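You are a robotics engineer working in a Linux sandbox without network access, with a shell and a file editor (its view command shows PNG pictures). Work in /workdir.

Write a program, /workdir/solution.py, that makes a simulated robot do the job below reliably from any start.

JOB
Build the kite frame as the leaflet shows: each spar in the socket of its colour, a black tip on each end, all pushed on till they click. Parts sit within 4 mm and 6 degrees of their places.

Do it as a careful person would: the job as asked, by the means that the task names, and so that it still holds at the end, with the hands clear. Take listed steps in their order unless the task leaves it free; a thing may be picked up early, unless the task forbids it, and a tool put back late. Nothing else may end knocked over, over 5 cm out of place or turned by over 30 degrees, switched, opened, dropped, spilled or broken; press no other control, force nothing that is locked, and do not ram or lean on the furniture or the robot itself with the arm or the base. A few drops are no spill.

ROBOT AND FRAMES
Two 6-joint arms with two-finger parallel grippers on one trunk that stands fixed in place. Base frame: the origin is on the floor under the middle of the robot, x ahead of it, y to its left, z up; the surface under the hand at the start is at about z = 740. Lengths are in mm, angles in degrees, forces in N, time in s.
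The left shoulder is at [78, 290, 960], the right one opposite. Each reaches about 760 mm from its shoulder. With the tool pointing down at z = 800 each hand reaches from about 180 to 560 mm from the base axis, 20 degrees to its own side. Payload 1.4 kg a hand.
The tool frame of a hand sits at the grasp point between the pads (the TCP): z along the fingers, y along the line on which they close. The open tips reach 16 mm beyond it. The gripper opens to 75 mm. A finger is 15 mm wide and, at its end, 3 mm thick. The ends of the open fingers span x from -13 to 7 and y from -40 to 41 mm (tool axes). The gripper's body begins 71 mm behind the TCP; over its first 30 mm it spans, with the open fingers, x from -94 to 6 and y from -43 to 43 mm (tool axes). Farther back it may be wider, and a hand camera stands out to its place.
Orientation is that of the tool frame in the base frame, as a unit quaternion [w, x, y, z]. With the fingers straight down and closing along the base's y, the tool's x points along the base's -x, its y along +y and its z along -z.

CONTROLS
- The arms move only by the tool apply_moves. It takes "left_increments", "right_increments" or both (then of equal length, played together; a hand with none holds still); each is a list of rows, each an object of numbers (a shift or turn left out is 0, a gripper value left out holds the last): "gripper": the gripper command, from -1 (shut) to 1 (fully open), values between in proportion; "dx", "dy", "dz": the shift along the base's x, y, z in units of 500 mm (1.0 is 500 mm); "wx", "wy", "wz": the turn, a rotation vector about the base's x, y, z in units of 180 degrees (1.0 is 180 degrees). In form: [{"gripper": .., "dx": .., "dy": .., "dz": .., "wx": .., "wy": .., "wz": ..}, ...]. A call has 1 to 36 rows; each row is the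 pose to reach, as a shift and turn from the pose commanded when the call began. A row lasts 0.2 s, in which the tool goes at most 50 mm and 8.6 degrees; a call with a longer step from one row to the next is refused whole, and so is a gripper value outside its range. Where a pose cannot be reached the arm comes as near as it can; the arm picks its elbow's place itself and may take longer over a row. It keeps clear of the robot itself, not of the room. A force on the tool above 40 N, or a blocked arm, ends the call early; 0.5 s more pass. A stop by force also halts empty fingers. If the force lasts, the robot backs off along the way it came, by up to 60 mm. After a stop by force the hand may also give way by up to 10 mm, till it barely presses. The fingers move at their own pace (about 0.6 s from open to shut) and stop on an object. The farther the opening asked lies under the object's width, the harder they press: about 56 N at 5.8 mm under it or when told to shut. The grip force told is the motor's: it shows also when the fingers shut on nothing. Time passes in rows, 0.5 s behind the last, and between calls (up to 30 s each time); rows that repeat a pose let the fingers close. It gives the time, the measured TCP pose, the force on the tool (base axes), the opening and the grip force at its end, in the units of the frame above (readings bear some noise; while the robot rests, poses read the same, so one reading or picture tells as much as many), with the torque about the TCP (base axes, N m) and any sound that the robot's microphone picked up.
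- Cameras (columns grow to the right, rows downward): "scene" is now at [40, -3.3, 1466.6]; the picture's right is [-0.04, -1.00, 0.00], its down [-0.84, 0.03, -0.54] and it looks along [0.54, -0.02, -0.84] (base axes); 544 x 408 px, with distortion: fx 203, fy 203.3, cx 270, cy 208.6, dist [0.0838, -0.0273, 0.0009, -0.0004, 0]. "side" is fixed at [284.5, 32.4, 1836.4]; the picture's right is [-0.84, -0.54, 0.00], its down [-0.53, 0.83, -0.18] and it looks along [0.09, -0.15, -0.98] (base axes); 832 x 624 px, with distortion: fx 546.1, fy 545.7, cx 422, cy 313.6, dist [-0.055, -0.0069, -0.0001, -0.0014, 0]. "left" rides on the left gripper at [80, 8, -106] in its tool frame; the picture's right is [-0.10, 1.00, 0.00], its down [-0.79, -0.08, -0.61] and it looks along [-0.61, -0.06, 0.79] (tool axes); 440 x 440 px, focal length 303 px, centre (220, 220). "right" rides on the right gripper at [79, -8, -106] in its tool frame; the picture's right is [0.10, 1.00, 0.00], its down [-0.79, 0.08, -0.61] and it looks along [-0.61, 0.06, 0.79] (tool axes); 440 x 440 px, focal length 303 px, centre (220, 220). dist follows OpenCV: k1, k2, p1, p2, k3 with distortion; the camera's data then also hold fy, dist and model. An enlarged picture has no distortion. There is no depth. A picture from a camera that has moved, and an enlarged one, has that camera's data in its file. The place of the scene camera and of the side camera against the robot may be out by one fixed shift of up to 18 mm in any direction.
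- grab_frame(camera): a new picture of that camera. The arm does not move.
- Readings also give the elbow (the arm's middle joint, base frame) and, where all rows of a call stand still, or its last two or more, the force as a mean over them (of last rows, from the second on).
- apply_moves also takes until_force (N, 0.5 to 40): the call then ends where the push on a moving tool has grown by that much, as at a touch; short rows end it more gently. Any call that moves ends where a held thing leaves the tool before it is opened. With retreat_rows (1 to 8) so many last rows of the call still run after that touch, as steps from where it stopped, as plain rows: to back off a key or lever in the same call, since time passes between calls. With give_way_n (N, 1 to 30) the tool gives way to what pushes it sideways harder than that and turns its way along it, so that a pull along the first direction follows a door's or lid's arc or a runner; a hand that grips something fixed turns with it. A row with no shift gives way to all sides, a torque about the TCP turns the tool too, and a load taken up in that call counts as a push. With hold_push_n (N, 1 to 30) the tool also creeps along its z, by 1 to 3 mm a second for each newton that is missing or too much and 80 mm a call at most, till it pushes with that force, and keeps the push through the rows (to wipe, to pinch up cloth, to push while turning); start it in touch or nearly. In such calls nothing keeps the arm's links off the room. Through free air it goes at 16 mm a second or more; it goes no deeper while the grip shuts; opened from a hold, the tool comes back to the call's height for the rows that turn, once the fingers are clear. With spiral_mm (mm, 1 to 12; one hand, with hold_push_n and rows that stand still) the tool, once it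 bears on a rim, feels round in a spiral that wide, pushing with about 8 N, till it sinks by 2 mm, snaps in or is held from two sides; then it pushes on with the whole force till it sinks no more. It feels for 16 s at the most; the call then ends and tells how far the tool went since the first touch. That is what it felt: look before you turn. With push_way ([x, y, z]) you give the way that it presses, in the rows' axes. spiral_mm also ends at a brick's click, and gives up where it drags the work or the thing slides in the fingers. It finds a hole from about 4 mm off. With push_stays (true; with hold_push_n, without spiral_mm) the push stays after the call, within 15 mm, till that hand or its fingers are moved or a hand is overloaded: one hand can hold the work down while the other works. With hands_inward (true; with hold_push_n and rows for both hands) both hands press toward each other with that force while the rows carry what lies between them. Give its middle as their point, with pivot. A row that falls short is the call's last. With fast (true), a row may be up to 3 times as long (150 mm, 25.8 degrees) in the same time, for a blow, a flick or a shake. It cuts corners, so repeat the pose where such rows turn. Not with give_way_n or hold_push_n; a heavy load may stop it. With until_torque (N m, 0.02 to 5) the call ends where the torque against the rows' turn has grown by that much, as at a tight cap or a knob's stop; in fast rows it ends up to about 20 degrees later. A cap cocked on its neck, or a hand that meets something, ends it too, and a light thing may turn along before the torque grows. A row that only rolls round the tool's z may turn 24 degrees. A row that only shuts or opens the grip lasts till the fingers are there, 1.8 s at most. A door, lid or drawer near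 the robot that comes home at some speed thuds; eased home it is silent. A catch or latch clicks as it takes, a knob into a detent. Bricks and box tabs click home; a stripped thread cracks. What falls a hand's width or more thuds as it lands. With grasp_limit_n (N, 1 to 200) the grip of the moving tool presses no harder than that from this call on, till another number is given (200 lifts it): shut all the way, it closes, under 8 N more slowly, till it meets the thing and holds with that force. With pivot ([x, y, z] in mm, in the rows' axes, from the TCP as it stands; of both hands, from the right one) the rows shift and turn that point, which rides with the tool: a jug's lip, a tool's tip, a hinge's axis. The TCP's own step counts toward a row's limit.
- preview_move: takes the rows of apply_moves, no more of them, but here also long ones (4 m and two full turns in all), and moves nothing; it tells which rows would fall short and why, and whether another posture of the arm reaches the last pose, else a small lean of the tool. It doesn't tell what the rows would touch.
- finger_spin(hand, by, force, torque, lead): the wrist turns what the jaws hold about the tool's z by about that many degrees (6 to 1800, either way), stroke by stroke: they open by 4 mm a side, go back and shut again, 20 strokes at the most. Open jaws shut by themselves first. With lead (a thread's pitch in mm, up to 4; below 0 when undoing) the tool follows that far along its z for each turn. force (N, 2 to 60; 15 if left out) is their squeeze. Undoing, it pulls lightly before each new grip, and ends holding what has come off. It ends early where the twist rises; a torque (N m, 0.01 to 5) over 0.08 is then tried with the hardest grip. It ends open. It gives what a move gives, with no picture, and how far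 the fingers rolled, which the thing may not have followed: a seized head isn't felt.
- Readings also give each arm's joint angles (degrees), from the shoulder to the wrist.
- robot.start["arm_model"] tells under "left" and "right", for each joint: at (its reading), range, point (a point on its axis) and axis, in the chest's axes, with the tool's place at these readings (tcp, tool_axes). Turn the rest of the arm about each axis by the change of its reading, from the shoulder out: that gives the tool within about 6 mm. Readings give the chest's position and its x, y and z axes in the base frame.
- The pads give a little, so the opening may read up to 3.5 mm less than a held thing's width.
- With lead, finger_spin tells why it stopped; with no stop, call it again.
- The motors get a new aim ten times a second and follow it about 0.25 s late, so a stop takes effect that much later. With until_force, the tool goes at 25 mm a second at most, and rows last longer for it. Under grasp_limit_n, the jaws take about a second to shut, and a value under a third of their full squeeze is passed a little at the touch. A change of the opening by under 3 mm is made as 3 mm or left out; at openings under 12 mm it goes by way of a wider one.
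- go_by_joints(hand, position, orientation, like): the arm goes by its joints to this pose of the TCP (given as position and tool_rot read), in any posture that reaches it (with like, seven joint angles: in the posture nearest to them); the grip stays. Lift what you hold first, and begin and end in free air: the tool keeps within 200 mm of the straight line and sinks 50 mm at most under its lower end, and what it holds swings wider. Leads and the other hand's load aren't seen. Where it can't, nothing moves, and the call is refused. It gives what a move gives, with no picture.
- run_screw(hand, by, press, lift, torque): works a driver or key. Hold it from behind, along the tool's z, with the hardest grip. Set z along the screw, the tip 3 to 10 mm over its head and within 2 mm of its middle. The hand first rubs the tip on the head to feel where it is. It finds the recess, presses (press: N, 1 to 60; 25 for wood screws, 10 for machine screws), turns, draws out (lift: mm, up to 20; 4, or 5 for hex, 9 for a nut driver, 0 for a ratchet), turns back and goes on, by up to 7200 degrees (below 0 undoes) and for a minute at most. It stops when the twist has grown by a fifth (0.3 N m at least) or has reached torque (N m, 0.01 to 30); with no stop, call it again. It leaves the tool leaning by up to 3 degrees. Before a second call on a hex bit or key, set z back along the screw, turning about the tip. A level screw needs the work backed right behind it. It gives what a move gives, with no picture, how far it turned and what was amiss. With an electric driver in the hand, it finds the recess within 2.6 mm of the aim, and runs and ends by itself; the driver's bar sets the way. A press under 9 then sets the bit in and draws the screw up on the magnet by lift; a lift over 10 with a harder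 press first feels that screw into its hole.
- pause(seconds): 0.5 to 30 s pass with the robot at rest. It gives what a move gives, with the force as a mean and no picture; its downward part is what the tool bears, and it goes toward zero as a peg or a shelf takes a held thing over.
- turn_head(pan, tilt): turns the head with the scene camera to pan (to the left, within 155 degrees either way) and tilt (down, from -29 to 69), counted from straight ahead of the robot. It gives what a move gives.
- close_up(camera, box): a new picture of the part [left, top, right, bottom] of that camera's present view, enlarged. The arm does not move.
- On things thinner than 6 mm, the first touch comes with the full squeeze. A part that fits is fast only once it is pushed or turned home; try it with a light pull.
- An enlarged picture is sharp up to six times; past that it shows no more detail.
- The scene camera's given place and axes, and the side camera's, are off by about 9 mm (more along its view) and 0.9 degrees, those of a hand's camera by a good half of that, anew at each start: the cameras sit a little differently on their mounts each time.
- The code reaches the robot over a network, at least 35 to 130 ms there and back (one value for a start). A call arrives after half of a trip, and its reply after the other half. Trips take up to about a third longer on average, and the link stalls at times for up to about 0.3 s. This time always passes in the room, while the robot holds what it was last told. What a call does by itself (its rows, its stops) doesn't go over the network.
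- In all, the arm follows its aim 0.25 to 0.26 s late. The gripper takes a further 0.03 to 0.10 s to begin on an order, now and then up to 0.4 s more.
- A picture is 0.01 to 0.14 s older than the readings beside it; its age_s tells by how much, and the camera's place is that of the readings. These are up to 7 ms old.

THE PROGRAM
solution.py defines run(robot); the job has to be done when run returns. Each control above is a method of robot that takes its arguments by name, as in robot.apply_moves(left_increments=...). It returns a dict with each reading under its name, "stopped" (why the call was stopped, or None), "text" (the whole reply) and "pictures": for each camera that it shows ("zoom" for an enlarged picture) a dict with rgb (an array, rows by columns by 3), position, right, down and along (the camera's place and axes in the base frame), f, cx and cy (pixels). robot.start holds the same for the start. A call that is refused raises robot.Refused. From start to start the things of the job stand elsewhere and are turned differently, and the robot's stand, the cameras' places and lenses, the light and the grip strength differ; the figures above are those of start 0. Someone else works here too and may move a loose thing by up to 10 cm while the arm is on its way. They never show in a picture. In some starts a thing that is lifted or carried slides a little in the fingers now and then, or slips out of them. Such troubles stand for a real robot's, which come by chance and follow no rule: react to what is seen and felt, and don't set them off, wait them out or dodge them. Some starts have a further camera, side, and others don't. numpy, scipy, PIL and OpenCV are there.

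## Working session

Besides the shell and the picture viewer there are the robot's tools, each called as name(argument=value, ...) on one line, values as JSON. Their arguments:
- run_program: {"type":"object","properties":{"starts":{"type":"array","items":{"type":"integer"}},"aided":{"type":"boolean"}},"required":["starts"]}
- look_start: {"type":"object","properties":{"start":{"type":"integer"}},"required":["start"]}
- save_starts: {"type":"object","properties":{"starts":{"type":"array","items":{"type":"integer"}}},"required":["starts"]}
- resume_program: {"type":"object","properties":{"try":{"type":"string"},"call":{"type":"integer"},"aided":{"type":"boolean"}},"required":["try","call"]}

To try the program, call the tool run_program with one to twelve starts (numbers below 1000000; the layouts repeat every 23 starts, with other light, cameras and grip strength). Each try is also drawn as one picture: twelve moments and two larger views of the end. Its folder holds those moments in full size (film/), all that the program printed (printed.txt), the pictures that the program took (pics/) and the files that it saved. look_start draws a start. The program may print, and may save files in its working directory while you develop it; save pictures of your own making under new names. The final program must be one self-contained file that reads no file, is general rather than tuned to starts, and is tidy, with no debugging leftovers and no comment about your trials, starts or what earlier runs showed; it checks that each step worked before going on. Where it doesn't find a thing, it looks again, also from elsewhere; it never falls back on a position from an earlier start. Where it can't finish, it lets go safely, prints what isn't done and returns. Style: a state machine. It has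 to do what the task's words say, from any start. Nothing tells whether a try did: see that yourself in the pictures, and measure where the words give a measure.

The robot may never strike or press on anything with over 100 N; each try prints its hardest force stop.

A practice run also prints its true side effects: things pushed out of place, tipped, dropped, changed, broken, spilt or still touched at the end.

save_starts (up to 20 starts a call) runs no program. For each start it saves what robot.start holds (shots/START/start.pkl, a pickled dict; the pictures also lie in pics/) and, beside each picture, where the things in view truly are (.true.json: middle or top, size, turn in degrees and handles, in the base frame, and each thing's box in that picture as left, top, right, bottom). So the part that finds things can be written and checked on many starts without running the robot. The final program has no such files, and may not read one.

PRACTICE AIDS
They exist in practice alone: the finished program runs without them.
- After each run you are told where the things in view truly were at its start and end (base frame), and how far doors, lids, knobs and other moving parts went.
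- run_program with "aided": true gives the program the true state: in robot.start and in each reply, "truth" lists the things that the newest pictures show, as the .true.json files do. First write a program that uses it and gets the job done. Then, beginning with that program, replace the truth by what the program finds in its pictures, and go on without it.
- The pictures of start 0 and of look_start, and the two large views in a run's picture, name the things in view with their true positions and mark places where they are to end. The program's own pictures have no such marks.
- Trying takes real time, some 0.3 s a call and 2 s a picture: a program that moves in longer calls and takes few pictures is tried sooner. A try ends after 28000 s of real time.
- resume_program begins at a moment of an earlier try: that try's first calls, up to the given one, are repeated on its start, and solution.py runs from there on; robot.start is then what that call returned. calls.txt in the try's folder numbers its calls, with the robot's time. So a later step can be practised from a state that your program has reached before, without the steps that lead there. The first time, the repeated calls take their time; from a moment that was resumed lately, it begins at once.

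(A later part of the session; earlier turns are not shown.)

```bash
cd /workdir/dev; cat a_kin.py b_body.py c_parts.py; cat z_debug.py; cat tr.sh lg.sh
```

```text
import collections
import itertools
import re

import numpy as np
import cv2
from scipy.spatial import ConvexHull
from scipy.spatial.transform import Rotation

# ---------------------------------------------------------------- geometry
EX, EY, EZ = np.eye(3)
SIDE = {'left': 1.0, 'right': -1.0}
OTHER = {'left': 'right', 'right': 'left'}
DOWN = np.diag([-1.0, 1.0, -1.0])


def unit(v):
    v = np.asarray(v, float)
    return v / np.maximum(np.linalg.norm(v, axis=-1, keepdims=True), 1e-12)


def rot(vector):
    """Rotation matrix of a rotation vector in radians."""
    return cv2.Rodrigues(np.asarray(vector, float).reshape(3))[0]


def turn(axis, degrees):
    return rot(unit(axis) * np.radians(degrees))


def rotvec(matrix):
    return Rotation.from_matrix(matrix).as_rotvec()


def angle_between(a, b):
    return float(np.degrees(np.arccos(np.clip(unit(a) @ unit(b), -1, 1))))


def swing(a, b):
    """The smallest rotation that takes direction a to direction b."""
    axis = np.cross(unit(a), unit(b))
    if np.linalg.norm(axis) < 1e-9:
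        return np.eye(3) if np.dot(a, b) > 0 else turn(axes_along(a)[:, 1], 180)
    return turn(axis, angle_between(a, b))


def axes_along(x, up=EZ):
    """Right-handed axes with the given x and with z as near to `up` as it can be."""
    x = unit(x)
    y = np.cross(up, x)
    if np.linalg.norm(y) < 1e-6:
        y = np.cross(np.roll(up, 1), x)
    y = unit(y)
    return np.column_stack([x, y, np.cross(x, y)])


def pose(rotation=None, position=(0, 0, 0)):
    T = np.eye(4)
    if rotation is not None:
        T[:3, :3] = rotation
    T[:3, 3] = position
    return T


def shift(x=0.0, y=0.0, z=0.0):
    return pose(None, (x, y, z))


def inverse(T):
    return pose(T[:3, :3].T, -T[:3, :3].T @ T[:3, 3])


def place(T, points):
    return np.asarray(points, float) @ T[:3, :3].T + T[:3, 3]


def blend(A, B, part):
    R = rot(part * rotvec(B[:3, :3] @ A[:3, :3].T)) @ A[:3, :3]
    return pose(R, A[:3, 3] + part * (B[:3, 3] - A[:3, 3]))


def pose_gap(A, B):
    """Distance (mm) and angle (degrees) between two poses."""
    return (float(np.linalg.norm(A[:3, 3] - B[:3, 3])),
            float(np.degrees(np.linalg.norm(rotvec(A[:3, :3] @ B[:3, :3].T)))))


# -------------------------------------------------------------- kinematics
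SHOULDER_OUT, UPPER_ARM, FOREARM, WRIST = 20.0, 264.0, 252.24, 74.0
FOREARM_BEND = np.radians(13.76)
TCP_FROM_WRIST = np.array([44.0, 0.0, 166.3])
JOINT_LOW = np.radians([-140, -88, 20, -88, -88, -118])  # the elbow is never quite stretched
JOINT_HIGH = np.radians([140, 118, 175, 88, 88, 118])


def axis_turns(axis, angles):
    c, s = np.cos(angles), np.sin(angles)
    R = np.zeros(np.shape(angles) + (3, 3))
    i, j = (axis + 1) % 3, (axis + 2) % 3
    R[..., axis, axis] = 1
    R[..., i, i] = R[..., j, j] = c
    R[..., j, i], R[..., i, j] = s, -s
    return R


class Arm:
    """Closed-form kinematics of one arm; every method also takes stacks of poses or angles."""

    def __init__(self, base):
        self.base = np.asarray(base, float)

    def chain(self, q):
        """Shoulder, elbow, wrist and hand joints, and the tool pose."""
        q = np.asarray(q, float)
        out = np.stack([np.cos(q[..., 0]), np.sin(q[..., 0]), 0 * q[..., 0]], -1)

        def link(length, lean):
            return length * (np.sin(lean)[..., None] * out + np.cos(lean)[..., None] * EZ)

        pitch = q[..., 1] + q[..., 2] + q[..., 3]
        shoulder = self.base + SHOULDER_OUT * out
        elbow = shoulder + link(UPPER_ARM, q[..., 1])
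        wrist = elbow + link(FOREARM, q[..., 1] + q[..., 2] - FOREARM_BEND)
        hand = wrist + link(WRIST, pitch)
        R = axis_turns(2, q[..., 0]) @ axis_turns(1, pitch) @ axis_turns(0, q[..., 4]) @ axis_turns(2, q[..., 5])
        T = np.zeros(q.shape[:-1] + (4, 4))
        T[..., :3, :3], T[..., :3, 3], T[..., 3, 3] = R, hand + R @ TCP_FROM_WRIST, 1
        return shoulder, elbow, wrist, hand, T

    def tool(self, q):
        return self.chain(q)[-1]

    def joints(self, T, nearest=False):
        """Joint angles with the elbow up; unless the nearest will do, not a number out of reach."""
        R = T[..., :3, :3]
        hand = T[..., :3, 3] - R @ TCP_FROM_WRIST - self.base
        q0 = np.arctan2(hand[..., 1], hand[..., 0])
        M = axis_turns(2, -q0) @ R
        q4 = -np.arcsin(np.clip(M[..., 1, 2], -1, 1))
        q5 = np.arctan2(M[..., 1, 0], M[..., 1, 1])
        pitch = np.arctan2(M[..., 0, 2], M[..., 2, 2]) % (2 * np.pi)
        r = np.hypot(hand[..., 0], hand[..., 1]) - SHOULDER_OUT - WRIST * np.sin(pitch)
        z = hand[..., 2] - WRIST * np.cos(pitch)
        cosine = (r * r + z * z - UPPER_ARM ** 2 - FOREARM ** 2) / (2 * UPPER_ARM * FOREARM)
        bend = np.where((np.abs(cosine) <= 1) | nearest, np.arccos(np.clip(cosine, -1, 1)), np.nan)
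        q1 = np.arctan2(r, z) - np.arctan2(FOREARM * np.sin(bend), UPPER_ARM + FOREARM * np.cos(bend))
        q2 = bend + FOREARM_BEND
        return np.stack([q0, q1, q2, pitch - q1 - q2, q4, q5], -1)

    def jacobian(self, q):
        """Shift (mm) and turn (radians) of the tool per radian of each joint."""
        shoulder, elbow, wrist, hand, T = self.chain(q)
        across = np.array([-np.sin(q[0]), np.cos(q[0]), 0])
        fifth = axis_turns(2, q[0]) @ axis_turns(1, q[1] + q[2] + q[3]) @ EX
        axes = np.array([EZ, across, across, across, fifth, T[:3, 2]])
        points = np.array([self.base, shoulder, elbow, wrist, hand, hand])
        return np.vstack([np.cross(axes, T[:3, 3] - points).T, axes.T])


def joint_room(q):
    """Degrees left to the nearest joint limit."""
    room = np.degrees(np.minimum(q - JOINT_LOW, JOINT_HIGH - q).min(-1))
    return np.where(np.isnan(room), -90.0, room)


def within_limits(q, degrees):
    return np.clip(q, JOINT_LOW + np.radians(degrees), JOINT_HIGH - np.radians(degrees))

# ------------------------------------------------------------ robot's body
TABLE_Z = 740.0
CLUTTER_Z = TABLE_Z + 40  # nothing that lies on the table stands higher
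STIFFNESS = np.array([80.0, 80.0, 80.0, 10.0, 10.0, 10.0]) * 1000  # N mm per radian
FINGER_END = 16.0
FINGER_APEX = np.array([5.5, 2.0, 15.7])  # the point of a finger that its camera sees highest


def hand_balls(opening, side):
    """Balls (x, y, z, radius) in the tool frame that cover the fingers, the gripper and its camera."""
    half = opening / 2
    finger = np.array([[2, 2, 11, 5], [-3, 3, 0, 9], [-2, 6, -14, 9], [-19, 5, -13, 8], [-7, 13, -33, 14],
                       [-32, 11, -33, 13], [-58, 14, -46, 13], [-83, 14, -52, 13], [-8, 18, -52, 14]], float)
    finger[:, 1] += half
    body = [[x, y, -65, 21] for x in (-79, -44, -9) for y in (-28, 0, 28)]
    body += [[-44, 0, -95, 33], [-44, 0, -125, 33], [-82, 0, -90, 19]]
    body += [[x, 6 * side, -114, 9] for x in (5, 25, 45, 62)] + [[87, 9 * side, -114, 20]]
    return np.vstack([finger, finger * [1, -1, 1, 1], body])


def link_balls(arm, q):
    """Balls over the links of an arm, the wrist's first."""
    shoulder, elbow, wrist, hand, _ = arm.chain(q)
    fifth = (axis_turns(2, q[..., 0]) @ axis_turns(1, q[..., 1] + q[..., 2] + q[..., 3]))[..., 0]
    balls = [(hand, 42), (hand - 42 * fifth, 38), (hand + 30 * fifth, 36), ((hand + wrist) / 2, 45), (wrist, 48)]
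    balls += [(wrist + (elbow - wrist) * part, 45) for part in (0.2, 0.4, 0.6, 0.8)] + [(elbow, 58)]
    balls += [(elbow + (shoulder - elbow) * part, 48) for part in (0.25, 0.5, 0.75, 1.0)]
    return np.stack([np.concatenate([p, np.full(p.shape[:-1] + (1,), float(r))], -1) for p, r in balls], -2)


def carry(T, balls):
    """Balls given in a frame, placed by one pose or by a stack of poses."""
    centres = np.einsum('...ij,nj->...ni', T[..., :3, :3], balls[:, :3]) + T[..., None, :3, 3]
    return np.concatenate([centres, np.broadcast_to(balls[:, 3:], centres.shape[:-1] + (1,))], -1)


def ball_gap(a, b):
    """Smallest gap between two sets of balls (or stacks of sets)."""
    squares = ((a[..., :3] ** 2).sum(-1)[..., :, None] + (b[..., :3] ** 2).sum(-1)[..., None, :]
               - 2 * a[..., :3] @ np.swapaxes(b[..., :3], -1, -2))
    gaps = np.sqrt(np.maximum(squares, 0)) - a[..., :, None, 3] - b[..., None, :, 3]
    return gaps.min((-1, -2))

# ------------------------------------------------------------------- parts
# A spar's origin is its plug's end, a tip's its mouth; x runs from there along the part.
# The cross's origin is where the sockets' axes meet, with x through the blue socket and z through the fin.
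SPAR_LENGTH = {'yellow': 116.0, 'blue': 241.0, 'green': 161.0, 'red': 161.0}
BETWEEN_RIBS = {'yellow': 57.0, 'blue': 56.0, 'green': 69.0, 'red': 69.0}  # where its rest leaves a spar free
SOCKET_YAW = {'blue': 0.0, 'red': 90.0, 'yellow': 180.0, 'green': 270.0}
SOCKET_MOUTH, PLUG_LENGTH, TIP_DEPTH = 32.0, 16.0, 12.0
LEAFLET = [('spar', colour) for colour in SPAR_LENGTH] + [('tip', colour) for colour in SPAR_LENGTH]

Sort = collections.namedtuple('Sort', 'middle radius lying')
SORTS = {'cross': Sort(np.array([0.0, 0, 4]), 36.0, 10.0),
         'spar': Sort(np.array([27.0, 0, 0]), 32.0, 4.8),
         'tip': Sort(np.array([13.0, 0, 0]), 16.0, 7.0)}
END_FOR_END = pose(turn(EZ, 180), 2 * SORTS['tip'].middle)


def seat_in_frame(sort, colour):
    """Where a part meets the frame: a socket's mouth or a spar's free end, with x pointing outward."""
    return pose(turn(EZ, SOCKET_YAW[colour])) @ shift(SOCKET_MOUTH + (sort == 'tip') * (SPAR_LENGTH[colour] - PLUG_LENGTH))


def ball_row(start, end, radius, spacing):
    count = int(np.ceil(np.linalg.norm(np.subtract(end, start)) / spacing)) + 1
    return np.column_stack([np.linspace(start, end, count), np.full(count, float(radius))])


def frame_balls(fitted):
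    balls = [[[0, 0, 5, 18]]]
    for colour in SOCKET_YAW:
        end = seat_in_frame('tip', colour)[:3, 3]
        balls.append([[*(23 * unit(end)), 10]])
        if ('spar', colour) in fitted:
            balls.append(ball_row(40 * unit(end), end - 4 * unit(end), 6, 18))
        if ('tip', colour) in fitted:
            balls.append([[*(end + 2 * unit(end)), 10]])
    return np.vstack(balls)


def upright(sort, T):
    """A round part's pose with its z as near to the vertical as its axis allows."""
    return T if sort == 'cross' else pose(axes_along(T[:3, 0]), T[:3, 3])


def levelled(seen, known, eye):
    """A round part's pose, slid along the line of sight and tipped until it lies in the xy plane of `known`."""
    seen, eye = inverse(known) @ seen, place(inverse(known), eye)
    return known @ pose(axes_along(seen[:3, 0] * (1, 1, 0)), eye + (seen[:3, 3] - eye) * eye[2] / (eye[2] - seen[2, 3]))


class Part:
    """A spar (named by its colour), a tip, or the cross with all that is fitted to it."""

    def __init__(self, name, spot, fitted=()):
        self.name, self.sort = name, name if name in SORTS else 'spar'
        self.T = pose(None, spot - SORTS[self.sort].middle)
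        self.known = False  # a hand's camera has seen how it is turned
        self.laid = False  # a hand has put it on the bare table
        self.awkward = False  # the fitting hand cannot get it, so it is fetched while both hands are free
        self.fumbles = 0  # picks that have failed; after them other grasps are tried
        self.fitted = fitted

    @property
    def spot(self):
        return place(self.T, SORTS[self.sort].middle)

    def explains(self, sighting):
        """Whether what was taken for another part can only have been this one, or something fitted to it."""
        return (sighting.name == self.name != 'tip'
                or bool(self.fitted) and ball_gap(carry(self.T, self.balls()), np.array([[*sighting.spot, 25]])) < 0)

    def balls(self):
        if self.sort == 'cross':
            return frame_balls(self.fitted)
        if self.sort == 'tip':
            return np.array([[7.0, 0, 0, 9], [19, 0, 0, 9]])
        return ball_row([4, 0, 0], [SPAR_LENGTH[self.name] - 4, 0, 0], 6, 18)


# ---- development hooks (not part of the final program)
import pickle, time, os, traceback
np.set_printoptions(precision=1, suppress=True, linewidth=200)
_FILE = open('log.txt', 'w'); _print = print
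def print(*a, **k): _print(*a, file=_FILE, flush=True, **k)
_LOG = {'n': 0, 'tracks': [], 'views': [], 'moves': []}
_track = track
def _shape_name(s):
    return next((k for k, v in SHAPES.items() if v is s), None)
def track(view, shape, expected, spread, tilt, others=(), **k):
    fit = _track(view, shape, expected, spread, tilt, others, **k)
    if not hasattr(view, 'n'):
        view.n = len(_LOG['views'])
        _LOG['views'].append(dict(png=cv2.imencode('.png', view.rgb.astype(np.uint8))[1], T=view.T, f=view.f, centre=view.centre, tint=view.tint, call=_LOG['n'], tools=_LOG['tools']()))
    _LOG['tracks'].append(dict(view=view.n, name=_shape_name(shape), expected=expected, spread=spread, tilt=tilt, k=k, T=fit.T, support=fit.support, state=_LOG['state'],
                               others=[(_shape_name(s) or s.opening, T) for s, T in others]))
    if tilt != 17:
        print(f'      v{view.n} {_shape_name(shape)} {fit.support:.2f} d', place(inverse(expected), fit.T[:3, 3]), 'a %.1f' % angle_between(fit.T[:3, 0], expected[:3, 0]))
    return fit
_finger_shape = finger_shape
def finger_shape(opening):
    s = _finger_shape(opening); s.opening = opening; return s
class _Robot:
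    def __init__(s, r): s.r = r; s.start = r.start; s.Refused = r.Refused; s.t = 0; s.truth = None
    def __getattr__(s, name):
        def f(**k):
            r = getattr(s.r, name)(**k); _LOG['n'] += 1; s.t = r.get('time', s.t)
            s.truth = r.get('truth', s.truth)
            extra = [l for l in r['text'].split('\n') if not l.startswith(('left_', 'right_', 'time', 'chest', 'head', 'left j', 'right j')) and 'times;' not in l and 'stops so far' not in l and l.strip()]
            if (extra and name == 'apply_moves') or r.get('stopped'): print('   >>', _LOG['n'], r.get('stopped'), extra)
            return r
        return f
_play = Rig.play
def _logged_play(self, paths, *a, **k):
    rec = dict(call=_LOG['n'], state=_LOG.get('state'), rows={h.name: np.array(r) for h, r in paths.items()}, before={n: (h.aim, h.q) for n, h in self.hands.items()}); _LOG['moves'].append(rec)
    try: return _play(self, paths, *a, **k)
    finally: rec['after'] = {n: (h.aim, h.q, h.width) for n, h in self.hands.items()}
Rig.play = _logged_play
def _dump(j):
    P = lambda p: None if p is None else dict(name=p.name, T=p.T, known=p.known, laid=p.laid)
    return dict(loose=[P(p) for p in j.loose], fitted=list(j.fitted), layers=dict(j.table.layers), tints=j.rig.tints,
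                hands={n: dict(load=P(h.load), **{k: getattr(h, k) for k in ('mount', 'camera_error', 'aim', 'lead', 'opening', 'load_pose', 'working')}) for n, h in j.rig.hands.items()})
def _restore(j, d):
    if isinstance(d, str): d = pickle.load(open(__import__('glob').glob('/workdir/runs/' + d)[0], 'rb'))
    j.fitted += d['fitted']; j.uncalibrated = []; j.table.layers.update(d['layers']); j.rig.tints = d['tints']
    def P(p):
        if p is None: return None
        q = Part(p['name'], np.zeros(3), j.fitted if p['name'] == 'cross' else []); q.T, q.known, q.laid = p['T'], p['known'], p['laid']; return q
    j.loose = [P(p) for p in d['loose']]
    for n, h in j.rig.hands.items():
        for k, v in d['hands'][n].items(): setattr(h, k, P(v) if k == 'load' else v)
def _wrap(name):
    f = getattr(Job, name)
    def g(self):
        _LOG['state'] = name; t = time.process_time()
        who = self.part.name if self.part and name in ('inspect', 'plan', 'pick') else ''
        if name != 'choose': print(f'[{_LOG["n"]} t={self.rig.robot.t:.0f}] {name} {who}', (self.part.spot if who else ''), (self.hand.name if name in ('pick', 'lay') else ''))
        if name in ('present', 'survey', 'put_down') or (name == 'choose' and not self.fitter.load):
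            pickle.dump(_dump(self), open(f'job_{_LOG["n"]}_{name}.pkl', 'wb'))
        r = f(self)
        if name in ('survey', 'scan'): print('    loose', [(p.name, p.spot.round()[:2].astype(int).tolist()) for p in self.loose])
        if name == 'calibrate': print('    errors', [h.camera_error for h in self.rig.hands.values()])
        if name == 'inspect': print('    at', self.part.spot, 'axis', self.part.T[:3, 0] * 10, 'support %.2f' % max([t['support'] for t in _LOG['tracks'][-12:]] + [0]))
        if name == 'plan' and self.grasp is not None: print('    grasp', 'working' if self.grasp is WORKING[self.part.sort] else (self.grasp.T[:3, 2] * 10, self.grasp.width), '%.1fs' % (time.process_time() - t))
        if name == 'lay': print('    laid', self.loose[-1].name, self.loose[-1].spot, self.loose[-1].T[:3, 0] * 10)
        if name == 'pick': print('    width', self.hand.width)
        return r
    g.__name__ = name; setattr(Job, name, g)
for _n in 'survey calibrate scan choose inspect plan pick put_down lay present align insert press test release recover give_up finish'.split(): _wrap(_n)
def run(robot):
    if 'left' not in robot.start.get('pictures', {}):
        old = pickle.load(open(__import__('glob').glob('/workdir/runs/' + FROM.split('/')[0] + '/start.pkl')[0], 'rb'))
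        robot.start = {**old, **robot.start, 'pictures': old['pictures']}
    pickle.dump(dict(robot.start), open('start.pkl', 'wb'))
    job = Job(_Robot(robot)); _LOG['tools'] = lambda: {n: (h.T, h.width) for n, h in job.rig.hands.items()}
    try:
        if globals().get('FROM'): _restore(job, FROM); _LOG['n'] = int(FROM.split('job_')[1].split('_')[0])
        if globals().get('DEV_MAIN'): DEV_MAIN(job)
        else: job.run()
    except Exception: print(traceback.format_exc())
    finally:
        _FILE.close(); L = open('log.txt').read().split('\n'); _print(sum(' recover' in l for l in L), 'recoveries;', L[-2:][0][:150])
        pickle.dump({k: _LOG[k] for k in ('tracks', 'views', 'moves')}, open('tracks.pkl', 'wb'))
#!/bin/bash
# troubles and presses of runs
for d in /workdir/runs/$1*; do echo "== $(basename $d) $(grep -o '^\[[0-9]* t=[0-9]*' $d/log.txt | tail -1)"; 
awk '/^\[/{tag=$1} /^[a-z_]*: /{print "  ",tag,$0} />>/&&!/heard: snap.\]$/{print "  ",substr($0,1,150)} /^press/{p=p" "$2; if($0~/snap/){all=all p","; p=""}} /^pull/{if(p!=""){all=all p"(none),";p=""}} /^crossed/{c++} /closed/{k++} /^(Not done|The kite)/{print "  ",$0} END{print "   presses:",all,"crossings",c,"close_ins",k}' $d/log.txt; done
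#!/bin/bash
# compact log: lg.sh RUN
cat /workdir/runs/$1*/log.txt | grep -v '^      v[0-9]* [a-z]* 0.[6789]' | grep -v '^    \(grasp\|width\|laid\|at\) \|\] plan \|\] scan\|heard: snap.\]$' | cut -c1-${2:-140}
```

```bash
cd /workdir; bash dev/tr.sh 031 2>&1 | cut -c1-260 | head -70
```

```text
== 031_start113 [453 t=865
   [74 pick: the fingers stopped at 0.0 mm on the yellow
   The kite frame is built.
   presses:  19, 19, 19, 19, 23, 23, 23, 23, crossings 9 close_ins 26
== 031_start114 [492 t=955
   [198 pick: a pose is out of reach
      >> 476 stopped in row 12 (left hand): the arm was blocked; the commanded pose is now the measured one ['stopped in row 12 (left hand): the arm was 
      >> 478 stopped in row 12 (left hand): the arm was blocked; the commanded pose is now the measured one ['heard: snap', 'stopped in row 12 (left hand
   The kite frame is built.
   presses:  19, 19, 19, 19, 23, 23, 23, 23 25 27, crossings 10 close_ins 37
== 031_start115 [490 t=963
   The kite frame is built.
   presses:  19, 19, 19, 19, 23, 23, 23, 23, crossings 12 close_ins 36
== 031_start116 [564 t=1050
      >> 363 stopped in row 12 (left hand): the arm was blocked; the commanded pose is now the measured one ['heard: pop', 'stopped in row 12 (left hand)
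      >> 365 stopped in row 11 (left hand): the arm was blocked; the commanded pose is now the measured one ['heard: snap, snap', 'stopped in row 11 (lef
      >> 414 stopped in row 12 (left hand): the arm was blocked; the commanded pose is now the measured one ['heard: snap', 'stopped in row 12 (left hand
      >> 465 None ['heard: pop']
   [464 test: the part is not fast
   [477 align: the part has shifted in the fingers
   [489 align: the part has shifted in the fingers
   [501 align: the part has shifted in the fingers
   [513 align: the part has shifted in the fingers
   [530 align: the part has shifted in the fingers
   [542 align: the part has shifted in the fingers
   Not done: tip of the red spar
   presses:  19, 19, 19, 19, 23, 23 25 27, 23 25, 23, crossings 13 close_ins 41
== 031_start117 [455 t=880
   [182 pick: a pose is out of reach
   The kite frame is built.
   presses:  19, 19, 19, 19, 23, 23, 23, 23, crossings 9 close_ins 25
== 031_start118 [474 t=919
      >> 40 stopped in row 6 (left hand): the held thing left the tool; the commanded pose is now the measured one ['stopped in row 6 (left hand): the he
   [37 lay: a move was cut short: stopped in row 6 (left hand): the held thing left the tool; the commanded pose is now the measured one
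   [61 pick: the fingers stopped at 0.0 mm on the tip
   [304 pick: the tip does not lie as expected
   The kite frame is built.
   presses:  19, 19, 19, 19, 23, 23, 23, 23, crossings 8 close_ins 19
== 031_start119 [564 t=1046
      >> 172 stopped in row 9 (right hand): the held thing left the tool; the commanded pose is now the measured one ['stopped in row 9 (right hand): the
   [168 present: a move was cut short: stopped in row 9 (right hand): the held thing left the tool; the commanded pose is now the measured one
   [341 pick: the tip does not lie as expected
   [348 inspect: the tip is not where it was seen
      >> 465 None ['heard: pop']
   [464 test: the part is not fast
   [477 align: the part does not settle in line
   [497 present: the tip does not sit right in the fingers
   [508 pick: the tip does not lie as expected
   [520 present: the part has shifted in the fingers
   [529 present: the part has shifted in the fingers
   [538 present: the part has shifted in the fingers
   Not done: tip of the blue spar, tip of the green spar, tip of the red spar
   presses:  19, 19, 19 23, 19, 23, 23, crossings 9 close_ins 42
== 031_start120 [479 t=917
      >> 348 stopped in row 10 (right hand): the held thing left the tool; the commanded pose is now the measured one ['stopped in row 10 (right hand): t
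   [345 lay: a move was cut short: stopped in row 10 (right hand): the held thing left the tool; the commanded pose is now the measured one
   [349 inspect: the tip is not where it was seen
   The kite frame is built.
   presses:  19, 19, 19, 19, 23, 23, 23, 23, crossings 9 close_ins 23
== 031_start121 [519 t=1022
   The kite frame is built.
   presses:  19, 19, 19, 19, 23, 23, 23, 23, crossings 14 close_ins 34
== 031_start122 [449 t=884
   The kite frame is built.
   presses:  19, 19, 19, 19, 23, 23, 23, 23, crossings 9 close_ins 30
== 031_start123 [514 t=978
   [52 pick: the fingers stopped at 0.0 mm on the tip
   [66 pick: a pose is out of reach
   [68 pick: a pose is out of reach
   The kite frame is built.
```

```bash
cd /workdir; bash dev/lg.sh 031_start116 170 | sed -n '/^\[3[3-9][0-9] /,/^\[48[0-9] /p' | head -120
```

```text
[331 t=611] release   
[334 t=619] pick tip [390.8   9.2 747. ] right
      v85 tip 0.55 d [ 5.6 10.3  0.8] a 6.7
      v86 tip 0.43 d [-0.4 -1.5  7.6] a 1.8
      v87 tip 0.46 d [ 0.5  0.3 -1.1] a 2.2
[345 t=641] present   
      closed [13.7 -2.2 -1.1]
[353 t=661] align   
      closed [ 6.5 -0.4 -0.1]
      closed [7.3 0.7 0.7]
[358 t=666] insert   
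crossed [-8.6 -1.   0.3]
in [-9.8 -1.2  1.5]
seen [-9.8 -0.9  0.4]
[361 t=672] press   
press 23 [-11.7  -0.3  -0.2] 
   >> 363 stopped in row 12 (left hand): the arm was blocked; the commanded pose is now the measured one ['heard: pop', 'stopped in row 12 (left hand): the arm was blocke
press 25 [-11.    1.5   1.3] 
   >> 365 stopped in row 11 (left hand): the arm was blocked; the commanded pose is now the measured one ['heard: snap, snap', 'stopped in row 11 (left hand): the arm was
press 27 [-13.2   1.4   3.6] snap
[366 t=687] test   
pull [-9.6  0.1  2.4]
[368 t=692] release   
[371 t=697] inspect tip [ 415.2 -399.2  755. ] 
[375 t=702] pick tip [ 420.2 -369.6  761.1] right
      v96 tip 0.29 d [-16.3   8.1  -9.6] a 5.1
      v97 tip 0.36 d [7.4 1.2 2.8] a 5.5
[383 t=721] lay   right
[390 t=734] pick tip [370.8   9.2 747. ] right
      v98 tip 0.53 d [8.8 4.4 0.4] a 1.4
      v99 tip 0.41 d [ 7.3 -0.8  1.6] a 4.1
[398 t=750] present   
      closed [13.4 -3.3 -1. ]
[406 t=767] align   
      closed [ 6.7 -0.5 -0.1]
[409 t=770] insert   
crossed [-9.   0.6  0.9]
in [-10.7   0.8   1.2]
seen [-10.7   0.8   0.2]
[412 t=775] press   
press 23 [-11.2   0.7  -0.3] 
   >> 414 stopped in row 12 (left hand): the arm was blocked; the commanded pose is now the measured one ['heard: snap', 'stopped in row 12 (left hand): the arm was block
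press 25 [-11.7   0.1   0.4] snap
[415 t=785] test   
pull [-7.7  0.1 -0.7]
[417 t=789] release   
[420 t=795] inspect tip [ 452.5 -373.7  755. ] 
[424 t=799] pick tip [ 387.5 -395.   762.8] right
      v107 tip 0.27 d [-18.2   5.4 -21.9] a 3.0
      v108 tip 0.41 d [6.8 1.1 0.9] a 9.0
[432 t=818] lay   right
[439 t=830] pick tip [353.5 -28.7 747. ] right
      v109 tip 0.47 d [11.   6.6 11. ] a 11.1
      v110 tip 0.45 d [ 0.  -1.3  1.5] a 1.6
[447 t=846] present   
      closed [11.9 -2.  -1. ]
[455 t=866] align   
      closed [ 7.3 -0.4  0.5]
      closed [ 7.4  0.1 -0.1]
[460 t=871] insert   
crossed [-10.3  -1.   -0.6]
in [-11.1  -1.5  -0.2]
seen [-11.1  -0.2  -0.6]
[463 t=877] press   
press 23 [-13.1  -0.4  -4.1] snap
[464 t=881] test   
   >> 465 None ['heard: pop']
pull [ 1.1  3.9 -1.3]
test: the part is not fast
[465 t=884] recover   
[470 t=893] present   
      v120 tip 0.58 d [ 1.6  0.4 -1.8] a 0.3
      closed [13.2  0.4 -0.9]
[477 t=906] align   
      v121 tip 0.43 d [ 0.2  0.1 -0.3] a 1.4
align: the part has shifted in the fingers
[478 t=906] recover   
[482 t=912] present   
```

```bash
cd /workdir; bash dev/lg.sh 031_start119 170 | sed -n '/^\[4[3-9][0-9] /,/^\[48[0-9] /p' | head -60; for d in runs/031_*; do grep -h -A3 '^press.*snap' $d/log.txt | grep '^pull\|^press' | awk '{printf "%s ", $0} /^pull/{print ""}' | tr -s ' ' | sed 's/press//; s/snap//' | awk '{print}' | tr -d '[]' | awk '{printf "%s:%.0f>%.0f ", $1, $2, $6} END{print ""}'; done
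```

```text
[436 t=814] pick tip [ 340. -273.  747.] right
      v113 tip 0.48 d [ 5.2 -1.2 -4.9] a 6.6
      v114 tip 0.57 d [ 6.3 -0.2  2.8] a 3.4
      v115 tip 0.56 d [ 0.8 -0.6  2. ] a 2.8
[446 t=834] present   
      closed [14.2 -1.6 -0.6]
[453 t=848] align   
      closed [ 7.1 -0.5 -0.5]
      v120 tip 1.07 d [ 0.3  0.  -0.2] a 0.9
      closed [7.1 1.2 0.3]
      v121 tip 1.10 d [ 0.2  0.1 -0.9] a 1.3
      closed [ 7.3 -0.8  0.8]
      v122 tip 1.08 d [ 0.2  0.5 -0.9] a 0.6
[460 t=856] insert   
crossed [-8.3 -0.4  1.5]
in [-12.5  -0.    3. ]
seen [-12.5  -0.6   1.3]
[463 t=861] press   
press 23 [-14.   -0.2   0.3] snap
[464 t=866] test   
   >> 465 None ['heard: pop']
pull [-0.2 -1.1 -2.9]
test: the part is not fast
[465 t=869] recover   
[470 t=878] present   
      closed [12.7 -1.  -1.1]
[477 t=892] align   
      closed [ 6.5 -0.9 -0.6]
      v128 end 0.59 d [  8.5   7.6 -10.2] a 4.8
      closed [9.1 4.2 3.2]
      v129 end 0.57 d [10.5 11.7 -5.4] a 4.0
      closed [12.   3.2  3.8]
      v130 tip 0.59 d [-0.1  0.4  0.1] a 0.7
      v130 end 0.54 d [ 7.  11.7 -5.2] a 2.4
      closed [9.1 4.2 7.3]
      closed [12.2  4.8  4.5]
      v132 tip 0.59 d [ 0.1  0.1 -0. ] a 1.9
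      v132 end 0.59 d [ 7.2 14.3 -5.5] a 3.0
      closed [10.   3.8  6.7]
      v133 tip 0.52 d [-1.  -0.9  0.4] a 2.7
      closed [9.9 4.4 5.8]
      v134 tip 0.52 d [-0.2  0.   1. ] a 2.0
      closed [11.3  5.6  6.7]
align: the part does not settle in line
[493 t=915] recover   
[497 t=922] present   
      v135 tip 0.26 d [2.5 1.5 0.6] a 4.3
present: the tip does not sit right in the fingers
[498 t=922] recover   
[500 t=924] lay   right
[508 t=941] pick tip [ 286.5 -171.3  747. ] right
      v136 tip 0.57 d [14.8 -9.6 -7. ] a 5.9
pick: the tip does not lie as expected
[511 t=945] recover   
[512 t=946] pick tip [ 286.  -188.5  734.8] right
      v137 tip 0.51 d [ 2.7 10.6 18.9] a 5.3
      v138 tip 0.55 d [1.1 2.3 4.4] a 1.7
      v138 tip 0.43 d [-0.7 -2.   2.9] a 4.1
[520 t=964] present   
      v139 tip 0.54 d [ 2.1 -0.9 -3. ] a 1.1
19:-15>-11 19:-16>-12 19:-16>-12 19:-15>-12 23:-13>-8 23:-12>-8 23:-13>-9 23:-12>-9 
19:-15>-10 19:-16>-12 19:-16>-11 19:-16>-13 23:-13>-8 23:-12>-8 23:-13>-9 27:-12>-10 
19:-16>-10 19:-15>-11 19:-15>-11 19:-16>-12 23:-14>-9 23:-13>-9 23:-13>-8 23:-12>-9 
19:-15>-10 19:-16>-12 19:-16>-11 19:-16>-12 23:-14>-8 27:-13>-10 25:-12>-8 23:-13>1 
19:-15>-10 19:-16>-11 19:-16>-10 19:-15>-11 23:-14>-7 23:-13>-8 23:-14>-9 23:-13>-9 
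19:-15>-9 19:-16>-10 19:-15>-10 19:-17>-12 23:-13>-6 23:-13>-8 23:-13>-8 23:-13>-10 
19:-15>-10 19:-16>-12 23:-17>-11 19:-16>-13 23:-14>-8 23:-14>-0 
19:-15>-10 19:-16>-11 19:-15>-10 19:-16>-11 23:-15>-9 23:-13>-9 23:-13>-9 23:-14>-10 
19:-16>-11 19:-17>-13 19:-16>-12 19:-16>-14 23:-13>-8 23:-12>-9 23:-12>-9 23:-12>-10 
19:-15>-10 19:-15>-11 19:-16>-12 19:-16>-12 23:-15>-9 23:-13>-9 23:-13>-9 23:-14>-10 
19:-15>-9 19:-16>-11 19:-16>-10 19:-16>-11 23:-14>-8 23:-13>-9 23:-14>-9 23:-13>-10 
19:-15>-10 19:-16>-12 19:-15>-10 19:-16>-12 23:-14>-8 23:-13>-9 23:-13>-8 23:-13>-10 
```

```bash
cd /workdir; ls runs | awk -F_ '{print $1}' | sort -u | tr '\n' ' '; for r in 026 027 028 029 030 031; do bash dev/tr.sh $r 2>/dev/null | grep '^==\|none\|pop' | grep -B1 'none\|pop' | grep -v '^--' | cut -c1-170; done
```

```text
003 004 005 006 007 008 009 010 011 012 013 014 015 016 017 018 019 020 021 022 023 024 025 026 027 028 029 031 == 027_start10 [1021 t=2068
      >> 1019 None ['heard: pop']
== 028_start5 [685 t=1329
      >> 521 None ['heard: pop']
   presses:  18, 18, 18, 18, 18 22 26(none), 18, 18, 18, 18 22, crossings 13 close_ins 58
== 029_start102 [419 t=821
      >> 417 None ['heard: pop']
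== 029_start104 [497 t=974
      >> 486 None ['heard: pop']
      >> 495 None ['heard: pop']
== 029_start107 [553 t=1084
   presses:  19, 19, 19, 19, 23 25 27(none), 23, 23, 23, 23, crossings 16 close_ins 45
== 029_start110 [636 t=1227
      >> 621 stopped in row 11 (left hand): the arm was blocked; the commanded pose is now the measured one ['heard: snap, pop', 'stopped in row 11 (left
== 029_start111 [456 t=925
      >> 454 None ['heard: pop']
   presses:  19, 19, 19, 19, 23 25 27(none), 23 25 27(none), 23 25 27(none), 23 25 27(none), crossings 12 close_ins 37
== 029_start112 [372 t=735
      >> 370 None ['heard: pop']
== 031_start116 [564 t=1050
      >> 363 stopped in row 12 (left hand): the arm was blocked; the commanded pose is now the measured one ['heard: pop', 'stopped in row 12 (left hand)
      >> 465 None ['heard: pop']
== 031_start119 [564 t=1046
      >> 465 None ['heard: pop']
```

```bash
cd /workdir; for s in 113 118 123 124; do echo == $s; grep -B9 'fingers stopped at 0.0' runs/031_start$s/log.txt | cut -c1-150; done; for s in 114 117 123; do echo == $s;  grep -B8 'out of reach' runs/031_start$s/log.txt | cut -c1-150; done
```

```text
== 113
    width 7.0
[70 t=115] inspect yellow [ 482.5 -126.3  755. ] 
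    at [ 484.2 -145.9  762.6] axis [ 8.6  5.  -0.6] support 0.84
[74 t=122] plan yellow [ 484.2 -145.9  762.6] 
    grasp (array([ 1.7,  0. , -9.8]), 4.8) 0.8s
[74 t=122] pick yellow [ 484.2 -145.9  762.6] right
      v12 yellow 0.84 d [-1.4  5.5  7.6] a 1.0
      v13 yellow 0.90 d [ 4.6  2.9 -2.5] a 2.6
      v14 yellow 0.89 d [1.1 0.2 0.9] a 0.2
pick: the fingers stopped at 0.0 mm on the yellow
== 118
[61 t=87] plan tip [660.4 220.5 743.5] 
    grasp (array([-3.2,  3.4, -8.8]), 26.333333333333332) 0.6s
[61 t=87] pick tip [660.4 220.5 743.5] left
      v10 tip 0.65 d [-0.1 12.4 -1.3] a 0.9
      v10 tip 0.42 d [-0.2 -5.6  4.8] a 6.4
      v11 tip 0.67 d [ 3.2 -1.5  6.3] a 0.4
      v11 tip 0.41 d [ 6.4 -0.5  4.6] a 2.6
      v12 tip 0.61 d [-1.1  1.  -1. ] a 0.8
      v12 tip 0.33 d [1.8 2.3 1.6] a 6.3
pick: the fingers stopped at 0.0 mm on the tip
== 123
[52 t=71] plan tip [561.1 453.5 752.8] 
    grasp (array([ 1.7, -1.7, -9.7]), 25.666666666666668) 0.7s
[52 t=71] pick tip [561.1 453.5 752.8] left
      v8 tip 0.88 d [ 1.9 -4.3  4.9] a 3.5
      v8 tip 0.55 d [7.1 3.7 5.8] a 3.4
      v9 tip 0.89 d [ 2.2 -7.3 -1.2] a 2.3
      v9 tip 0.45 d [7.  6.4 0.5] a 5.8
      v10 tip 0.89 d [ 0.2 -4.5  1.3] a 0.8
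      v10 tip 0.47 d [8.8 3.7 2.2] a 4.4
pick: the fingers stopped at 0.0 mm on the tip
== 124
    width 7.0
[71 t=113] inspect yellow [ 550.4 -237.2  755. ] 
    at [ 559.  -260.5  773. ] axis [ 9.9  0.  -1. ] support 0.90
[75 t=117] plan yellow [ 559.  -260.5  773. ] 
    grasp (array([ 3.4,  0. , -9.4]), 4.8) 0.7s
[75 t=117] pick yellow [ 559.  -260.5  773. ] right
      v12 yellow 0.89 d [ 0.6 -2.  -2.2] a 0.7
      v13 yellow 0.88 d [ 3.1  2.  -6.8] a 2.2
      v14 yellow 0.87 d [ 0.4  1.2 -0.3] a 0.2
pick: the fingers stopped at 0.0 mm on the yellow
== 114
pull [-11.5  -2.1  -1.7]
[191 t=350] release   
[194 t=356] inspect green [ 527.5 -252.4  755. ] 
    at [ 521.6 -254.1  762.3] axis [ 9.  -4.2  1.2] support 0.79
[198 t=361] plan green [ 521.6 -254.1  762.3] 
    grasp (array([  0.,   0., -10.]), 4.8) 1.4s
[198 t=361] pick green [ 521.6 -254.1  762.3] right
      v45 green 0.87 d [-3.2  2.   4.6] a 8.8
pick: a pose is out of reach
== 117
pull [-10.9  -1.4  -1.9]
[175 t=323] release   
[178 t=328] inspect green [ 492.5 -305.   755. ] 
    at [ 493.  -313.5  756.8] axis [9.5 3.  0.1] support 0.84
[182 t=333] plan green [ 493.  -313.5  756.8] 
    grasp (array([  0.,   0., -10.]), 4.8) 1.4s
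[182 t=333] pick green [ 493.  -313.5  756.8] right
      v39 green 0.89 d [-2.9 -5.8 11.2] a 5.1
pick: a pose is out of reach
== 123
[62 t=92] recover   
[62 t=92] inspect tip [577.2 457.7 757.7] 
    at [588.3 458.8 736. ] axis [-9.5 -3.1  0.5] support 0.72
[66 t=93] plan tip [588.3 458.8 736. ] 
    grasp (array([-1.7,  0. , -9.8]), 25.666666666666668) 0.7s
[66 t=93] pick tip [588.3 458.8 736. ] left
      v13 tip 0.48 d [ 1.2 -0.7 15.4] a 3.5
      v13 tip 0.91 d [ 1.7  2.  23.2] a 9.6
pick: a pose is out of reach
--
    grasp (array([ 3.4, -0. , -9.4]), 26.333333333333332) 1.0s
[68 t=103] pick tip [590.  461.7 756.9] left
      v14 tip 0.90 d [-1.5 -5.7 -1.7] a 2.0
      v14 tip 0.52 d [ 2.8  6.2 -2.6] a 1.6
      v15 tip 0.92 d [ 6.  -0.2  1.8] a 0.4
      v15 tip 0.52 d [-4.6  0.   1.5] a 0.3
      v16 tip 0.92 d [9.3 1.1 0.2] a 0.8
      v16 tip 0.46 d [-0.5 -2.2 -1.5] a 4.2
pick: a pose is out of reach
```

```bash
cd /workdir; grep -v '^      v' runs/028_start5/log.txt | grep -B6 -A14 '^press 26 .*\] $' | cut -c1-150 | head -40; echo; grep -v '^      v' runs/029_start107/log.txt | grep -B8 -A8 '^press 27 .*\] $' | cut -c1-150; echo;  grep -v '^      v' runs/029_start111/log.txt | grep -B8 -A5 '^press 27 .*\] $' | cut -c1-150 | head -80
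```

```text
(no output)
```

```bash
cd /workdir; for r in 028_start5 029_start107 029_start111; do echo == $r; grep '^press\|^pull\|^test\|^seen\|>>\|release\|^Not\|^The' runs/$r/log.txt | cut -c1-100 | tail -n +17 | head -44; done
```

```text
== 028_start5
   >> 336 None ['heard: snap']
press 18 [-16.2   0.1  -0.8] ['heard: snap']
pull [-12.   -2.1  -1.3]
[338 t=636] release   
seen [-33.9   7.2  -6.1]
seen [-13.5 -11.7   1.8]
seen [-30.7   0.5  -4.1]
press 18 [-40.1   1.3  -2.2] []
press 22 [-42.2   1.1  -2.1] []
press 26 [-42.3   1.4  -1.4] []
pull [-10.7   1.2  -7.1]
test: the part is not fast
seen [-28.1  16.5  -6.2]
seen [-12.8  -1.1   0. ]
   >> 479 None ['heard: snap']
press 18 [-13.7  -0.2   0.2] ['heard: snap']
pull [-8.2 -0.3 -2.7]
[481 t=911] release   
   >> 521 None ['heard: pop']
seen [-12.4   0.4  -0. ]
   >> 523 None ['heard: snap']
press 18 [-11.7  -2.   -1.9] ['heard: snap']
pull [-0.  -4.2 -2.8]
test: the part is not fast
seen [-12.2   0.3  -0.4]
   >> 541 None ['heard: snap']
press 18 [-13.4   0.1   0.1] ['heard: snap']
pull [-8.7 -0.6 -1.3]
[543 t=1047] release   
seen [-12.   -0.1   0.3]
press 18 [-12.   -0.5  -0.5] []
   >> 591 None ['heard: snap']
press 22 [-12.8  -1.   -0.6] ['heard: snap']
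pull [-8.5 -1.6 -0.2]
[593 t=1151] release   
   >> 638 stopped in row 1 (right hand): the force on the tool passed its limit at 40 N (the reading
   >> 647 stopped in row 1 (right hand): the force on the tool passed its limit at 40 N (the reading
Not done: tip of the red spar
== 029_start107
seen [-14.1  -0.3   0.3]
   >> 324 None ['heard: snap']
press 19 [-15.3  -0.    0.2] {'snap': 1}
pull [-11.7  -2.2  -0.8]
[326 t=615] release   
seen [-12.9  -2.8   0.4]
press 23 [-13.6  -2.7   0.2] {}
press 25 [-13.7  -2.6  -0. ] {}
press 27 [-13.8  -2.6   0.3] {}
pull [-3.2 -1.6 -1.6]
test: the part is not fast
seen [-13.6  -4.3   1.2]
   >> 403 None ['heard: snap']
press 23 [-15.4  -4.5   0.1] {'snap': 1}
pull [-9.3 -3.6 -2.4]
[405 t=781] release   
seen [-11.2   0.7   0.1]
   >> 432 None ['heard: snap']
press 23 [-12.2   0.5   0.3] {'snap': 1}
pull [-8.2 -1.  -0.5]
[434 t=847] release   
seen [-10.2   2.8  -1.2]
   >> 493 None ['heard: snap']
press 23 [-11.5   2.4  -1.6] {'snap': 1}
pull [-7.   0.6 -1.4]
[495 t=967] release   
seen [-12.4  -4.9   0.2]
   >> 540 stopped in row 11 (left hand): the arm was blocked; the commanded pose is now the measured
press 23 [-13.9  -5.   -0.8] {'snap': 1}
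pull [-12.   -4.9  -2.5]
[543 t=1064] release   
The kite frame is built.
== 029_start111
   >> 287 None ['heard: snap']
press 19 [-15.6   0.4  -0.8] {'snap': 1}
pull [-11.8  -0.1  -1.4]
[289 t=571] release   
seen [-12.3  -3.9   1.7]
press 23 [-12.5  -3.7   1.7] {}
press 25 [-12.5  -3.6   1.5] {}
press 27 [-13.1  -3.3   2.2] {}
pull [-0.3 -3.  -1.1]
test: the part is not fast
seen [-14.6  -4.7   1.7]
press 23 [-15.   -4.3   1.6] {}
press 25 [-15.5  -4.4   1.4] {}
press 27 [-16.   -4.3   1.4] {}
pull [ 2.  -4.1 -3.8]
test: the part is not fast
seen [-12.2  -3.3   1. ]
press 23 [-12.2  -2.9   0.9] {}
press 25 [-12.6  -3.2   0.7] {}
press 27 [-13.1  -3.    0.8] {}
pull [ 1.4 -3.9 -4.7]
test: the part is not fast
seen [-11.5  -2.2   0.9]
press 23 [-11.8  -2.2   0.6] {}
press 25 [-11.9  -2.2   1.2] {}
press 27 [-12.1  -2.5   0.9] {}
pull [ 0.7 -3.8 -2.6]
test: the part is not fast
   >> 454 None ['heard: pop']
   >> 455 None ['heard: snap']
Not done: tip of the yellow spar, tip of the blue spar, tip of the green spar, tip of the red spar
```

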